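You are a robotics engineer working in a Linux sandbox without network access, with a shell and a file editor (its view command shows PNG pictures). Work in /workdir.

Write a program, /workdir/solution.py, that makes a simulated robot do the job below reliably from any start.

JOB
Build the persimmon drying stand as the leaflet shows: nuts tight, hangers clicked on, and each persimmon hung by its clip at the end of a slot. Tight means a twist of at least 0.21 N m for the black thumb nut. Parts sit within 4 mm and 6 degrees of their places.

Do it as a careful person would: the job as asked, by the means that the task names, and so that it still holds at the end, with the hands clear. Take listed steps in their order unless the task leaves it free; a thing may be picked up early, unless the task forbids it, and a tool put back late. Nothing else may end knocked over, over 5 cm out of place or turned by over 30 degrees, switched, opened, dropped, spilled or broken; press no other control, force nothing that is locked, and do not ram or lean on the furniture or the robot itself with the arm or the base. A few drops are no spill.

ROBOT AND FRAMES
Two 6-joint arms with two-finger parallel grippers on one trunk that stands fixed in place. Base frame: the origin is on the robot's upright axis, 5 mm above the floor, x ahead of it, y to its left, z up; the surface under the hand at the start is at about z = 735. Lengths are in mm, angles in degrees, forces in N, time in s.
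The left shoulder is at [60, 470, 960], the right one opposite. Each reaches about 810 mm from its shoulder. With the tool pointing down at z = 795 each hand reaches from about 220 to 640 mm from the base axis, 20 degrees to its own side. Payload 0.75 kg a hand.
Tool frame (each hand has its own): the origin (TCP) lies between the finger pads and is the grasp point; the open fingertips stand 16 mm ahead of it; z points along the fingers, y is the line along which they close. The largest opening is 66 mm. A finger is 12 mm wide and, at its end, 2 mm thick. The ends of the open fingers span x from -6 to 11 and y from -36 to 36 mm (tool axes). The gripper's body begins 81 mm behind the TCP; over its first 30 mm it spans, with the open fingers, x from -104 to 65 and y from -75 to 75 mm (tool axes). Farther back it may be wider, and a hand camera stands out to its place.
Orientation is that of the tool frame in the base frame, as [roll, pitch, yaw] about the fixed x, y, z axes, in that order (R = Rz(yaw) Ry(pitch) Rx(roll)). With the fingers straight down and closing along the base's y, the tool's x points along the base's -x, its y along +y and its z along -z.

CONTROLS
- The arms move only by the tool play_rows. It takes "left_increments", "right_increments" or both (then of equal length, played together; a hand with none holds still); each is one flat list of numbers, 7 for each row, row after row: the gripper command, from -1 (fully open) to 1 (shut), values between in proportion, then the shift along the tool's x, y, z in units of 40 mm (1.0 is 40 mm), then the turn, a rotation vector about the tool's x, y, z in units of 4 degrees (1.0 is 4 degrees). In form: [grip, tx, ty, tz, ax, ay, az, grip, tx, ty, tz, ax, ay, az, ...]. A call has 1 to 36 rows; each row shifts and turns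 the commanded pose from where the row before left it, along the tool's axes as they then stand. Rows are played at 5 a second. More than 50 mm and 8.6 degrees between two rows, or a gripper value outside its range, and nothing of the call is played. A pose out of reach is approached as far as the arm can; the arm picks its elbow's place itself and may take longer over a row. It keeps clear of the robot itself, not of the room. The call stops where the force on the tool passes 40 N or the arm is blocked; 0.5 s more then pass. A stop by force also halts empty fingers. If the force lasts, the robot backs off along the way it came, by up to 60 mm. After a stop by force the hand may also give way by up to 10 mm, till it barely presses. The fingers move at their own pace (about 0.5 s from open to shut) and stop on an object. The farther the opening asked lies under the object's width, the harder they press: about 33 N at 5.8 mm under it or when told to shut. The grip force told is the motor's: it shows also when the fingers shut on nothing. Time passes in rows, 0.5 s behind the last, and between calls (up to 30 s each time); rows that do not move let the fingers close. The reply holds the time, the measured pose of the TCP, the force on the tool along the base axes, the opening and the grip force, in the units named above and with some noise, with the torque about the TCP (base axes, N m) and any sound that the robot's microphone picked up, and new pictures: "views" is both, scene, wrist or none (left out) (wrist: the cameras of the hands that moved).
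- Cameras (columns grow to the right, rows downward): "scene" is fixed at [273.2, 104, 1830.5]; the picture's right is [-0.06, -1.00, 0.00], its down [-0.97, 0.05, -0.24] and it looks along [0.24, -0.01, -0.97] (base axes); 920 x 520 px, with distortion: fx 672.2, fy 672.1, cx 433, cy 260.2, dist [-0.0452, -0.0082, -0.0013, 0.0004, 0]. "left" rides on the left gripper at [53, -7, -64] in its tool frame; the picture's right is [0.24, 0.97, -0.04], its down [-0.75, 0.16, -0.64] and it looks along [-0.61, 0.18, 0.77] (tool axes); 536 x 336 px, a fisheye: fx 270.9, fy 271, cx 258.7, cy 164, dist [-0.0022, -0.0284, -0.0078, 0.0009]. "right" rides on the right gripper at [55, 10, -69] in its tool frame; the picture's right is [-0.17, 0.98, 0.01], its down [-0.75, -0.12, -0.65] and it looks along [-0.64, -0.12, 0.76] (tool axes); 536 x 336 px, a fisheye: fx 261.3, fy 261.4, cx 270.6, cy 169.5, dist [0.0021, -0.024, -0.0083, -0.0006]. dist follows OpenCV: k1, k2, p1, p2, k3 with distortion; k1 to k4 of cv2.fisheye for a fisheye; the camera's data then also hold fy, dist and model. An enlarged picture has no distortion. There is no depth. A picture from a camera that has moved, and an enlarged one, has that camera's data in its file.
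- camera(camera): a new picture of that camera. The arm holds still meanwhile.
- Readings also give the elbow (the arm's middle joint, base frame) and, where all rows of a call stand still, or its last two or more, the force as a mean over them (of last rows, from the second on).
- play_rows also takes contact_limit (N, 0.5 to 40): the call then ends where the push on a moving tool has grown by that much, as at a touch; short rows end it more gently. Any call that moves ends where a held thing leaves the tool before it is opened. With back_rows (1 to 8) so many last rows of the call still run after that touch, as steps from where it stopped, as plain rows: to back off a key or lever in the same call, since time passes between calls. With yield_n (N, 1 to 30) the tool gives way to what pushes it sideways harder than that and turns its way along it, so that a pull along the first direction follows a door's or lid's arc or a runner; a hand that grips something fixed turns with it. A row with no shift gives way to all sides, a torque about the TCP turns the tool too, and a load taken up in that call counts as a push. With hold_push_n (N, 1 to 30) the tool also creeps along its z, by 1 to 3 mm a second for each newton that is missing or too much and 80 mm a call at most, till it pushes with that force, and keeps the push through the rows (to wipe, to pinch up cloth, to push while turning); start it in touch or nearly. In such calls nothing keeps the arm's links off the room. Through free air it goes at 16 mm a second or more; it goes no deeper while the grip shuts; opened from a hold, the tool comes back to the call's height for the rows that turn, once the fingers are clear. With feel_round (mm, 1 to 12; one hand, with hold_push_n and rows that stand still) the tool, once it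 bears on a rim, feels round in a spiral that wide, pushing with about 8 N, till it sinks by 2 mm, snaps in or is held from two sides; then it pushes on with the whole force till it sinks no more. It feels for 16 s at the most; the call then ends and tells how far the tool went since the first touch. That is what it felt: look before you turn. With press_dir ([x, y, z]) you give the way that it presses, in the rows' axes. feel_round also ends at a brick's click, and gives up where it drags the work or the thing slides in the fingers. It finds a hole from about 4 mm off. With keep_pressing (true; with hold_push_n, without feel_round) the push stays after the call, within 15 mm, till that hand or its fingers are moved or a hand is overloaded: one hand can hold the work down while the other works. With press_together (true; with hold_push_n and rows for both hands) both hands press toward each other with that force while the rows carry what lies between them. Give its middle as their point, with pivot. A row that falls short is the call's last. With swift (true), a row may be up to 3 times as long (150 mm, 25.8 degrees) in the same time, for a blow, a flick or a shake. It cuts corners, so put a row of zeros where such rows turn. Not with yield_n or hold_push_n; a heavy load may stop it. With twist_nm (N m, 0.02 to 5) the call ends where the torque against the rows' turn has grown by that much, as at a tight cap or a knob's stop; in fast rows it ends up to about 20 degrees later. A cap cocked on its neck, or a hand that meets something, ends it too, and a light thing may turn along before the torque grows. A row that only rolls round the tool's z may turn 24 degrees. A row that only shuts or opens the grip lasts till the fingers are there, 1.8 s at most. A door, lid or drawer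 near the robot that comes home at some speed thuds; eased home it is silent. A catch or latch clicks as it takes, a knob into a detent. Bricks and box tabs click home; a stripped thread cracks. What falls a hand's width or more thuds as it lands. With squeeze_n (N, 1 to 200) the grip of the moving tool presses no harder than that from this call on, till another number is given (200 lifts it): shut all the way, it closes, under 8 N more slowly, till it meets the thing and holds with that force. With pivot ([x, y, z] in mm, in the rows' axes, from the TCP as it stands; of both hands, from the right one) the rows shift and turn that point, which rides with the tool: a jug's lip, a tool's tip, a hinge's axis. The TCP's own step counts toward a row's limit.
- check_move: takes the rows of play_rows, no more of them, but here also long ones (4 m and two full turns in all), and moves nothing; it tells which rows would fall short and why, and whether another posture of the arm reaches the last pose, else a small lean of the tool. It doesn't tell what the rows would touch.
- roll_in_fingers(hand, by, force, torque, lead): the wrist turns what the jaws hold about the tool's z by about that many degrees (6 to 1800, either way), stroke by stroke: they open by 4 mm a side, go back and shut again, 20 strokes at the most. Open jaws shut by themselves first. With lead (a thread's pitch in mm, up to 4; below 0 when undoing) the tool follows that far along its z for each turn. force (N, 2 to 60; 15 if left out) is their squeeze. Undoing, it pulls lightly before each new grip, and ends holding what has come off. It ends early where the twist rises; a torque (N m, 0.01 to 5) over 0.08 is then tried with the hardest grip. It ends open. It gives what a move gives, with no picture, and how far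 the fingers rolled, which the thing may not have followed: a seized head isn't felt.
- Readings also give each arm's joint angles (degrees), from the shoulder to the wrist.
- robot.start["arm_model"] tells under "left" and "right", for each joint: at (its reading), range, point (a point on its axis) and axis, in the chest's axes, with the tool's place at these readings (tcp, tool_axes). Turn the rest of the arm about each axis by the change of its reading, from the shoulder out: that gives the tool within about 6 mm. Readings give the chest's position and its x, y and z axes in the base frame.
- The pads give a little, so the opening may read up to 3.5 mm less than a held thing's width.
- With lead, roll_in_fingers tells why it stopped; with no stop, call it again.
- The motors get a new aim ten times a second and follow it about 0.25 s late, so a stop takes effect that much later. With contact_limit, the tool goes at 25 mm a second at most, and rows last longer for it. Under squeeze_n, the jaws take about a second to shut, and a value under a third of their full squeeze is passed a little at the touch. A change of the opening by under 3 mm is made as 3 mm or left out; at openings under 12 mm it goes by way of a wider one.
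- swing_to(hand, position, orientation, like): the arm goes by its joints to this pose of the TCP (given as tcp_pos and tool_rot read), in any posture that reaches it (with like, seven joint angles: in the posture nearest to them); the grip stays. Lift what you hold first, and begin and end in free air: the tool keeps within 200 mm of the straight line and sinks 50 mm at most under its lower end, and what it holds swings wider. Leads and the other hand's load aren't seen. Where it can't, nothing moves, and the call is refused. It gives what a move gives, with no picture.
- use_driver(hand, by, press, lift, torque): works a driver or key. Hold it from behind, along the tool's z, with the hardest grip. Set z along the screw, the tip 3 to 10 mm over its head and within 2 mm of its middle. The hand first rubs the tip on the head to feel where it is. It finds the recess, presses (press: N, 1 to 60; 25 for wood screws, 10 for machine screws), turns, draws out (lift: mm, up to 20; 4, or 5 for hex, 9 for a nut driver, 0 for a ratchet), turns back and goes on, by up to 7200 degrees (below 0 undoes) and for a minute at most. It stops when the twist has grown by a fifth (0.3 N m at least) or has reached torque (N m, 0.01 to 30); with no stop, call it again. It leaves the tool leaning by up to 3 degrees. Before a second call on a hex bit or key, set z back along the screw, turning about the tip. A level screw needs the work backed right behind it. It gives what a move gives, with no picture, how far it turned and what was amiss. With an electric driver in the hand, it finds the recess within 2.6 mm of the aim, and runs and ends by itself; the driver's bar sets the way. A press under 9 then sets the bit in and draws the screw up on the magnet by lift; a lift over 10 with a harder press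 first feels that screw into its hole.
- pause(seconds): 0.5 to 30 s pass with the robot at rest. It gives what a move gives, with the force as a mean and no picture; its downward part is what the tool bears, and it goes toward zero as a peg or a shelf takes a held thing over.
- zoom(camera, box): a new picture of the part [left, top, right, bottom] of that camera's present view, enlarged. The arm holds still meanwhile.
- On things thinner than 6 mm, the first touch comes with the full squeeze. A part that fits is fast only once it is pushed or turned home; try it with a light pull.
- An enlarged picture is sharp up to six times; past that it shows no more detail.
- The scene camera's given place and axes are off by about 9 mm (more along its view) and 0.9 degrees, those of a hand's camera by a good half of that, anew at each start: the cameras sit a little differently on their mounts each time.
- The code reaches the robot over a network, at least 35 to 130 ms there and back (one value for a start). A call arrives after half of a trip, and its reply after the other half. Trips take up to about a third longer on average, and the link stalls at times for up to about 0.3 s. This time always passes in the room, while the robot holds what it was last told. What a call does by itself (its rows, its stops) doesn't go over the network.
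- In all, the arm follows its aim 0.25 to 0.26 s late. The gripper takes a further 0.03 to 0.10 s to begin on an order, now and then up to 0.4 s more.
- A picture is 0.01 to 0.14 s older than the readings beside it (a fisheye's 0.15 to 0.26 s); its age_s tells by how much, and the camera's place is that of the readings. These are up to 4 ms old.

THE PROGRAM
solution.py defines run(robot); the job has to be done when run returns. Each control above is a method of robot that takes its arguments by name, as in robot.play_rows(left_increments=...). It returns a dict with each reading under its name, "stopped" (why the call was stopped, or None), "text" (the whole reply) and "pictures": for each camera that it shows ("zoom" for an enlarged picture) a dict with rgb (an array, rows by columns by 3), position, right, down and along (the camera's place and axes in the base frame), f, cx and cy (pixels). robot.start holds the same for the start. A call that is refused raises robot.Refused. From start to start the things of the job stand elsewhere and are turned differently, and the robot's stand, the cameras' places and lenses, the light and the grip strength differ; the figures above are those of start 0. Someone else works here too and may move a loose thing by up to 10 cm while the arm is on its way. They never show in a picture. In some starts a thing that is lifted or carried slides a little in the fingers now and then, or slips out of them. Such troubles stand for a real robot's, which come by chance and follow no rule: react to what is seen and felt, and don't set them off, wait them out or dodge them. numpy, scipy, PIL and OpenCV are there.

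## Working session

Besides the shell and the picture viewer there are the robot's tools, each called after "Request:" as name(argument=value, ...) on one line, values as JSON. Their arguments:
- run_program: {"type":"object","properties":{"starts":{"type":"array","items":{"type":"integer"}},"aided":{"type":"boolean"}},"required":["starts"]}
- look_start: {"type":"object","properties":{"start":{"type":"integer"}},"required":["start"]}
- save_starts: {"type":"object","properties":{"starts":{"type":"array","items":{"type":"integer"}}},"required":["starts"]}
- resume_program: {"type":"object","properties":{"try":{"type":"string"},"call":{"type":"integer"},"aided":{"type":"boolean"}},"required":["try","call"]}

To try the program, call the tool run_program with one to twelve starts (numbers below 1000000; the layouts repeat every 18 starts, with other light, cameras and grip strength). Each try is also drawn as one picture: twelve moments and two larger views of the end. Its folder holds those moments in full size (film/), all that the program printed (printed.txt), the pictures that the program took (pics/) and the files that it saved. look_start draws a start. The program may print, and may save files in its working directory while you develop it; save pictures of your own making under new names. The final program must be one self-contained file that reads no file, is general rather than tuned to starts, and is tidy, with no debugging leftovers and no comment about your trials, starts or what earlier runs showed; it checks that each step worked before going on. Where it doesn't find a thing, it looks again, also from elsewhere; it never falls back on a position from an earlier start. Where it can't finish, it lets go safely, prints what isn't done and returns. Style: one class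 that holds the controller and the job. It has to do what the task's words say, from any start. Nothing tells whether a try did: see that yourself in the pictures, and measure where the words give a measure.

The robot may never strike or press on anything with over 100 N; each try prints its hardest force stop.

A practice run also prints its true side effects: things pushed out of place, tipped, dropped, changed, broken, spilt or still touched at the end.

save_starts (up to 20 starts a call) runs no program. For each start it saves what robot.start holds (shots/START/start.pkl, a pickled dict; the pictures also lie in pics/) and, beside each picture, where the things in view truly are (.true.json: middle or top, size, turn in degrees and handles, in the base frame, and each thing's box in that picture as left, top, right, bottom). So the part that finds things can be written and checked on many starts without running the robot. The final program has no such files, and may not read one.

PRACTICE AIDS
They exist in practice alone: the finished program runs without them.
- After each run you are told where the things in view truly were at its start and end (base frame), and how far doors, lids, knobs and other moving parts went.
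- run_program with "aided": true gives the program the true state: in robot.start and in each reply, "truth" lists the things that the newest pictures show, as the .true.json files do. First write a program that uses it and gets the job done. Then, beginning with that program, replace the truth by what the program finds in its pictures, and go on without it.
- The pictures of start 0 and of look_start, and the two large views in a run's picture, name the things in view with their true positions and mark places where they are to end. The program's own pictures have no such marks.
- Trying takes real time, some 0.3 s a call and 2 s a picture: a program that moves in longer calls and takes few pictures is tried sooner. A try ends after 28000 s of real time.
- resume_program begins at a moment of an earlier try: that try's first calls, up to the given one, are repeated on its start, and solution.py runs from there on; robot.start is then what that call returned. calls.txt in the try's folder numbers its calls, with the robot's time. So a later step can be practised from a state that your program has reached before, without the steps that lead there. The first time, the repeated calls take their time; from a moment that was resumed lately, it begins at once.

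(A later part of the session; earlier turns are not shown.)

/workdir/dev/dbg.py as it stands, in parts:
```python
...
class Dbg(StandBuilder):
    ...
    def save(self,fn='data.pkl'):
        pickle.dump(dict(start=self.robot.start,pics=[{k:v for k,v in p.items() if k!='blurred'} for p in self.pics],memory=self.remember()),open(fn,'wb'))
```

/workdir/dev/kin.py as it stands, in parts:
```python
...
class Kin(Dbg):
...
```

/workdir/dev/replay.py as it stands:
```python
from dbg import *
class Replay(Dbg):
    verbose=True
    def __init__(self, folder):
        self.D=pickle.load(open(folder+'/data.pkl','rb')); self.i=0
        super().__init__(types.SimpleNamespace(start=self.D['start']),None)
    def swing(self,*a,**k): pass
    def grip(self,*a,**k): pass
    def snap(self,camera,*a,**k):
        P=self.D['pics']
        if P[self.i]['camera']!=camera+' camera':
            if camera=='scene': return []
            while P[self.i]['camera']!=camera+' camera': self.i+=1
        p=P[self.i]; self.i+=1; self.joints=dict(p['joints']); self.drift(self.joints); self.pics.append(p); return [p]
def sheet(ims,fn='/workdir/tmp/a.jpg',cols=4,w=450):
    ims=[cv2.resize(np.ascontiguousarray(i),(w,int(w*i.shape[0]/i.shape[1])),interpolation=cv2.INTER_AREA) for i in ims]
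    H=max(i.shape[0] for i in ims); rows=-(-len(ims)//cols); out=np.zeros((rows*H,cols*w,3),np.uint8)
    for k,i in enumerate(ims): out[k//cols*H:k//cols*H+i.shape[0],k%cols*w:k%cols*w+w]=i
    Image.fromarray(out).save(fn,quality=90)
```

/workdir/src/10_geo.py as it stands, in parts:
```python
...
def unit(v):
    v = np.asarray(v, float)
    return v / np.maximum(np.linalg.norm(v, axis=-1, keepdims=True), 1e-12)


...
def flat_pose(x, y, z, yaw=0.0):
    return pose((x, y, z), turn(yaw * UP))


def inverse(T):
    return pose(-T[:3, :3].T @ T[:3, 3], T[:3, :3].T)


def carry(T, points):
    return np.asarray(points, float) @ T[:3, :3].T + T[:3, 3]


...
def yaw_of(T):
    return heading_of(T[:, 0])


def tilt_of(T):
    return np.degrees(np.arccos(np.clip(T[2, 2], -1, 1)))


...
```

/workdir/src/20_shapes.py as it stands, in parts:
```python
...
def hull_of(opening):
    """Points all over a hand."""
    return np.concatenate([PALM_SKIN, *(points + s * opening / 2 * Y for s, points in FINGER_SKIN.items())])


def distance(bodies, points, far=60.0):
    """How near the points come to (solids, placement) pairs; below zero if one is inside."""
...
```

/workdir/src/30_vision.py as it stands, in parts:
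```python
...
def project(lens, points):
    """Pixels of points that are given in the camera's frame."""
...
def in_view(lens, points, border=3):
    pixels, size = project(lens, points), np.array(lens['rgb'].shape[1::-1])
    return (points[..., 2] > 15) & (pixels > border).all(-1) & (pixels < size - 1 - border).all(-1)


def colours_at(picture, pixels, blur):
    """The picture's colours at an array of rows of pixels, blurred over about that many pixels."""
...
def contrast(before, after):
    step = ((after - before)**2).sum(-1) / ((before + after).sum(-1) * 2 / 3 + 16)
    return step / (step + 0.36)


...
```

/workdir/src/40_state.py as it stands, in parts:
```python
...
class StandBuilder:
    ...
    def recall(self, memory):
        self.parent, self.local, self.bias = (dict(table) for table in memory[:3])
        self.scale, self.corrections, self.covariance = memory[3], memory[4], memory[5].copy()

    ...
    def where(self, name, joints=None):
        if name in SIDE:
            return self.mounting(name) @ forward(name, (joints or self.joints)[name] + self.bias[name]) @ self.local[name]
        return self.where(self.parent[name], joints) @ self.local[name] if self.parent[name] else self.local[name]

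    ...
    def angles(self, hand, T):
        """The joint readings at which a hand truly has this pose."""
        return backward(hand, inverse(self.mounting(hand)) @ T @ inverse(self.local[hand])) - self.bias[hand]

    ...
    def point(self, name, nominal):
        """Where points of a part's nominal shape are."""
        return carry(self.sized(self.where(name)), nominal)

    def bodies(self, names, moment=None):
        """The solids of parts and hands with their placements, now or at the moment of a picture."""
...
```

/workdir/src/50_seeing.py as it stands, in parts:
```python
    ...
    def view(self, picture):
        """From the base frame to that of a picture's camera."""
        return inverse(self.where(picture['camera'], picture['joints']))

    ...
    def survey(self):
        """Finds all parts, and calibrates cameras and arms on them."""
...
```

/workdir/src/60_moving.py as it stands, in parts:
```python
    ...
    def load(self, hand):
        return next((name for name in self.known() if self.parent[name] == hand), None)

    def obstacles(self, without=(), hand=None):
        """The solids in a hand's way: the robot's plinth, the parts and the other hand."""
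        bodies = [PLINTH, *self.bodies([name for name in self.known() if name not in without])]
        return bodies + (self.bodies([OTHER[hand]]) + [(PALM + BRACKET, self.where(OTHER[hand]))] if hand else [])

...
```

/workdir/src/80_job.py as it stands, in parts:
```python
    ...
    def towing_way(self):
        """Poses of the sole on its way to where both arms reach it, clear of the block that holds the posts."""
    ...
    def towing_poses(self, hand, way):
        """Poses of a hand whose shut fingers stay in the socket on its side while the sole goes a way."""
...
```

```bash
cd /workdir; cp -r src src_bak2; cd dev; cat > t31.py <<'EOF'
from kin import *
for st in range(18):
    B=Kin(st); S=B.where('sole'); way=B.towing_way()
    b=(inverse(S)@B.where('beam')); k=inverse(S)@B.where('block')
    B.put('beam','sole',flat_pose(0,68*B.scale,26*B.scale)); out=[]
    for h in SIDE:
        m=B.point('sole',(SIDE[h]*SPAN,0,26)); P=B.towing_poses(h,way); hull=hull_of(0); q=B.angles(h,P[0])
        out.append(f"d{np.linalg.norm((m-SHOULDER[h])[:2]):.0f} lean{180-tilt_of(P[0]):.0f} q2 {q[1]:.0f} q3 {q[2]:.0f} beam{distance(B.bodies(['beam']),carry(P[0],hull)):.0f} sole{distance(B.bodies(['sole']),carry(P[0],hull)):.1f} oth{distance(B.obstacles(['beam','sole']),carry(P[0],hull)):.0f} |")
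    print(st,S[:2,3].round(),round(yaw_of(S)),'beam',b[:2,3].round(),'block',k[:2,3].round(),*out)
EOF
python3 t31.py
```

```text
0 [538.  56.] 96 beam [  9. 140.] block [-249.  -42.] d537 lean2 q2 53 q3 62 beam30 sole-12.1 oth33 | d625 lean22 q2 61 q3 48 beam6 sole-12.6 oth21 |
1 [597.  47.] 87 beam [ -4. 205.] block [-244.   -9.] d614 lean19 q2 54 q3 61 beam8 sole-12.7 oth26 | d651 lean39 q2 62 q3 51 beam-4 sole-10.0 oth25 |
2 [594.  92.] 79 beam [-95. 184.] block [-250. -112.] d612 lean19 q2 54 q3 62 beam5 sole-12.7 oth33 | d668 lean31 q2 60 q3 53 beam4 sole-12.0 oth33 |
3 [596. -65.] 72 beam [-35. 221.] block [-272.  -13.] d708 lean40 q2 65 q3 46 beam-3 sole-10.9 oth34 | d570 lean10 q2 50 q3 67 beam10 sole-12.4 oth40 |
4 [576. -50.] 99 beam [-41. 157.] block [-233.  -92.] d633 lean17 q2 60 q3 49 beam9 sole-12.3 oth21 | d611 lean19 q2 54 q3 62 beam4 sole-12.1 oth24 |
5 [568.  -9.] 80 beam [-21. 136.] block [-252.  -26.] d631 lean17 q2 59 q3 49 beam7 sole-12.7 oth24 | d579 lean6 q2 55 q3 56 beam15 sole-12.5 oth22 |
6 [543.  73.] 92 beam [-80. 161.] block [-272.   23.] d550 lean6 q2 49 q3 69 beam11 sole-11.9 oth39 | d641 lean25 q2 57 q3 58 beam0 sole-12.0 oth24 |
7 [573. -14.] 85 beam [  8. 149.] block [-237.   10.] d628 lean22 q2 56 q3 60 beam6 sole-12.5 oth24 | d592 lean15 q2 56 q3 57 beam16 sole-11.6 oth17 |
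8 [613.  58.] 103 beam [ 26. 146.] block [-232.  110.] d591 lean9 q2 56 q3 55 beam13 sole-12.4 oth35 | d704 lean49 q2 67 q3 47 beam-7 sole-8.3 oth22 |
9 [596.  46.] 94 beam [ 32. 144.] block [-250.   20.] d596 lean16 q2 52 q3 64 beam8 sole-12.3 oth31 | d661 lean41 q2 65 q3 47 beam-1 sole-7.8 oth24 |
10 [566.   6.] 100 beam [ 34. 153.] block [-237.  -74.] d584 lean13 q2 52 q3 65 beam9 sole-12.7 oth40 | d630 lean23 q2 56 q3 59 beam7 sole-12.5 oth27 |
11 [586. -63.] 81 beam [-28. 151.] block [-249.    0.] d673 lean44 q2 66 q3 44 beam-8 sole-9.3 oth26 | d568 lean10 q2 52 q3 63 beam21 sole-11.9 oth22 |
12 [610.  43.] 92 beam [ -8. 124.] block [-225.   41.] d622 lean21 q2 55 q3 61 beam3 sole-12.1 oth48 | d675 lean55 q2 67 q3 50 beam-7 sole-8.8 oth9 |
13 [578.  43.] 104 beam [ 13. 165.] block [-231.   64.] d566 lean9 q2 49 q3 68 beam14 sole-12.4 oth33 | d669 lean43 q2 66 q3 44 beam-5 sole-9.4 oth30 |
14 [529. 162.] 100 beam [-28. 135.] block [-227.  -11.] d476 lean6 q2 43 q3 80 beam19 sole-12.3 oth41 | d699 lean57 q2 64 q3 56 beam-8 sole-8.6 oth13 |
15 [591. 102.] 85 beam [ -4. 145.] block [-286.   -6.] d594 lean15 q2 53 q3 64 beam6 sole-11.3 oth21 | d686 lean36 q2 63 q3 50 beam-3 sole-11.4 oth37 |
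16 [566.  -1.] 83 beam [-11. 141.] block [-248.  -35.] d619 lean21 q2 54 q3 60 beam4 sole-12.6 oth22 | d590 lean8 q2 56 q3 54 beam13 sole-12.6 oth20 |
17 [596.  95.] 97 beam [-45. 147.] block [-247.   14.] d569 lean4 q2 55 q3 58 beam14 sole-12.4 oth36 | d697 lean48 q2 66 q3 49 beam-2 sole-6.5 oth15 |
```

```bash
cd /workdir/dev; ls ../runs/034_start2/se_* ../runs/034_start3/se_*; cat > t32.py <<'EOF'
from drive import *
from replay import sheet
def loadck(run,tag):
    d=pickle.load(open(f'/workdir/runs/{run}/ck_{tag}.pkl','rb')); d.pop('n'); B=Dbg.__new__(Dbg); B.__dict__.update(d); B.f=sys.stdout; B.t0=time.time(); B.pics=[]; return B
if __name__=='__main__':
    B=loadck('034_start2','end'); ims=[]
    for f in sorted(glob.glob('/workdir/runs/034_start2/se_*.pkl')):
        mem,names,P,a=pickle.load(open(f,'rb')); B.recall(mem); print(f[-10:],a[0].ravel(),[p['camera'][0] for p in P])
        for p in P[:2]:
            if p['camera'][0]=='s' and len(ims)>2: continue
            im=p['rgb'].copy(); s=PLINTH[0][0]
            for e in s['edges']:
                Q=carry(B.view(p),np.linspace(*np.maximum(s['corners'][e],[-1e3,-1e3,B.where('table')[2,3]]),60)); Q=Q[Q[:,2]>5]
                if len(Q)>1: cv2.polylines(im,[np.round(project(p,Q)).astype(np.int32)],False,(255,255,0),2)
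            ims.append(im)
    sheet(ims[:12],w=380)
EOF
python3 t32.py
```

```text
../runs/034_start2/se_242.pkl
../runs/034_start2/se_264.pkl
../runs/034_start2/se_265.pkl
../runs/034_start2/se_267.pkl
../runs/034_start2/se_269.pkl
../runs/034_start2/se_271.pkl
../runs/034_start3/se_042.pkl
../runs/034_start3/se_043.pkl
../runs/034_start3/se_044.pkl
../runs/034_start3/se_046.pkl
../runs/034_start3/se_048.pkl
se_242.pkl [435.5 359.  515.5 439. ] ['l', 's', 's', 's', 's', 's', 's', 's']
se_264.pkl [145.88   7.59 225.88  87.59] ['l', 's', 's', 's', 's', 's', 's', 's']
se_265.pkl [ 759.24 -126.48  839.24  -46.48] ['r', 'l', 's', 's', 's', 's', 's', 's', 's']
se_267.pkl [733.53 -31.79 813.53  48.21] ['l', 'r', 's', 's', 's', 's', 's', 's', 's']
se_269.pkl [ 160 -240  420   20] ['r', 'l', 's', 's', 's', 's', 's', 's', 's']
se_271.pkl [160 -20 420 240] ['l', 'r', 's', 's', 's', 's', 's', 's', 's']
```

View /workdir/tmp/a.jpg

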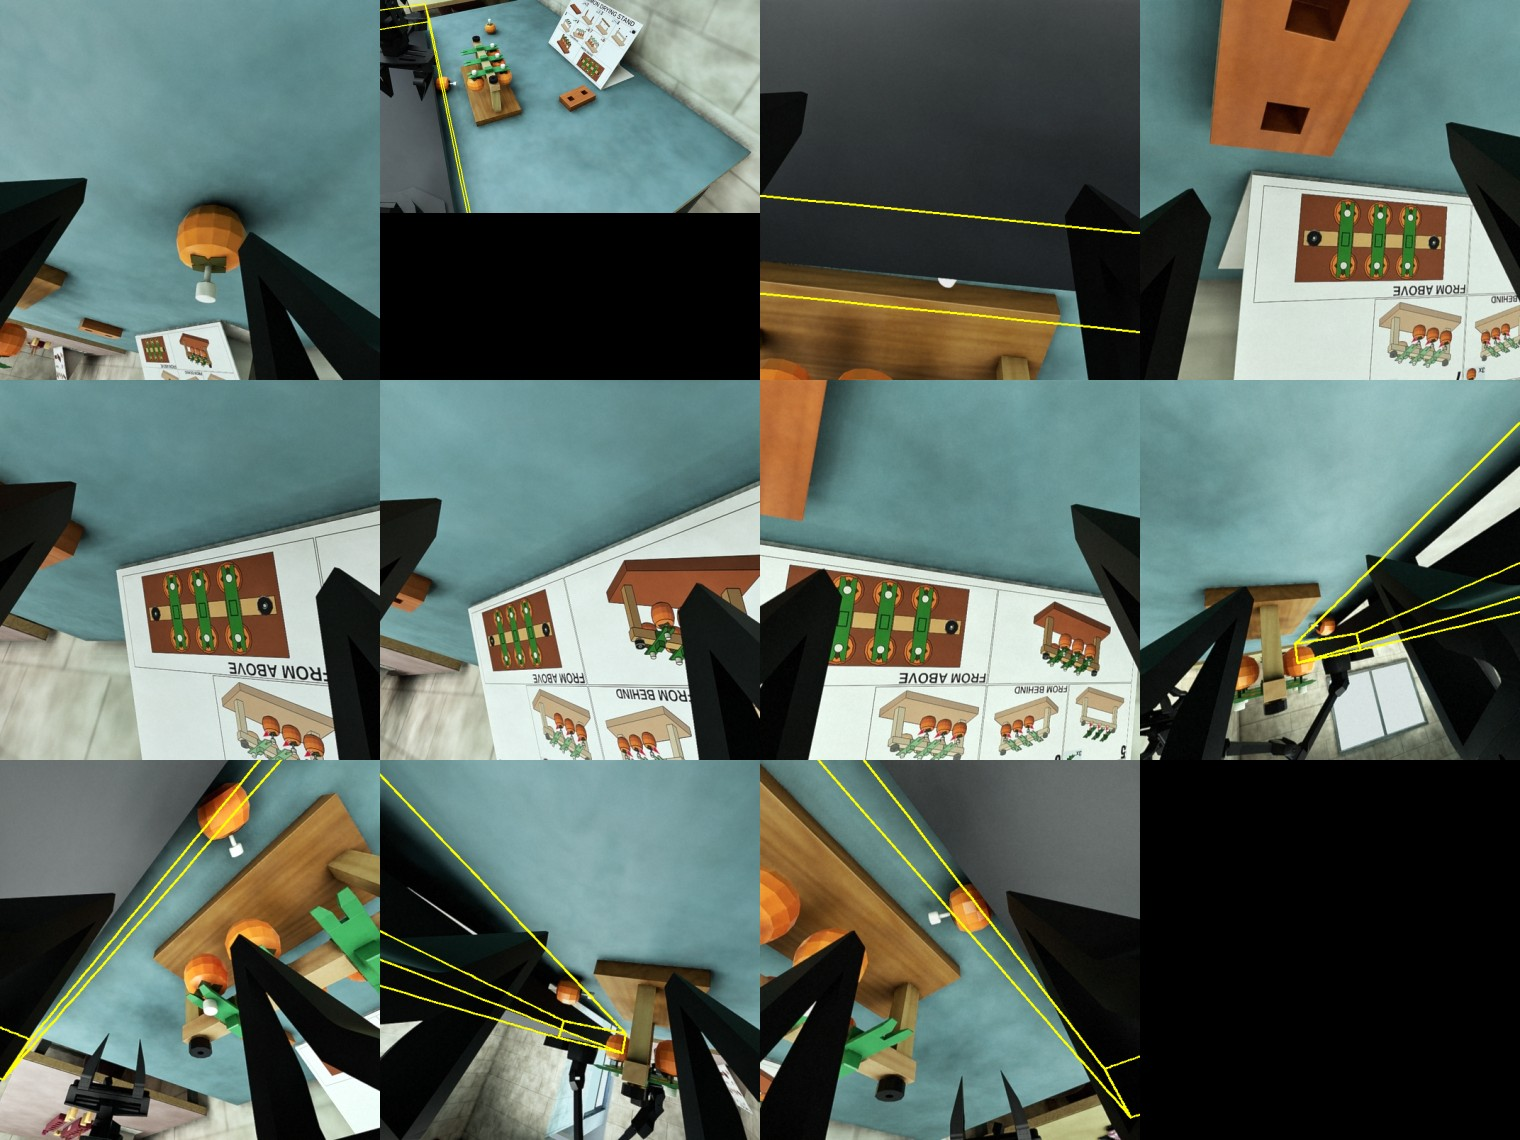

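```bash
cd /workdir/dev; cat > t33.py <<'EOF'
from t32 import *
B=loadck('034_start2','end'); xs=np.arange(150,215,1.); zs=np.arange(745,860,1.); tot=0
allp=[]
for f in sorted(glob.glob('/workdir/runs/034_start2/se_*.pkl')):
    mem,names,P,a=pickle.load(open(f,'rb')); allp+=[p for p in P if p['camera'][0]!='s']
allp+=P[-7:-6]+pickle.load(open('/workdir/runs/034_start2/survey.pkl','rb'))['pics'][7:]
G=np.array(list(product(xs,zs))); ys=np.linspace(-300,300,41)
for p in allp:
    Q=np.stack([np.c_[G[:,0],0*G[:,0]+y,G[:,1]] for y in ys]); C=carry(B.view(p),Q); px=project(p,C); v=in_view(p,C)
    d=unit(project(p,carry(B.view(p),Q+Y))-px)[...,::-1]*[1,-1]
    c=contrast(colours_at(p,px+3*d,2),colours_at(p,px-3*d,2))**2*v
    tot=tot+c.sum(0)/(v.sum(0)+5)
M=tot.reshape(len(xs),len(zs))
from scipy.ndimage import maximum_filter
for i,j in sorted(np.argwhere(M==maximum_filter(M,7)),key=lambda ij:-M[tuple(ij)])[:6]: print(xs[i],zs[j],M[i,j].round(2))
print(B.where('table')[2,3])
Image.fromarray((255*(M-M.min())/np.ptp(M)).astype(np.uint8).T[::-1]).resize((325,575)).save('/workdir/tmp/a.jpg')
EOF
python3 t33.py
```

```text
190.0 747.0 8.46
214.0 787.0 7.4
176.0 833.0 6.83
184.0 843.0 6.29
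176.0 764.0 6.12
184.0 773.0 6.09
732.6093608805209
```

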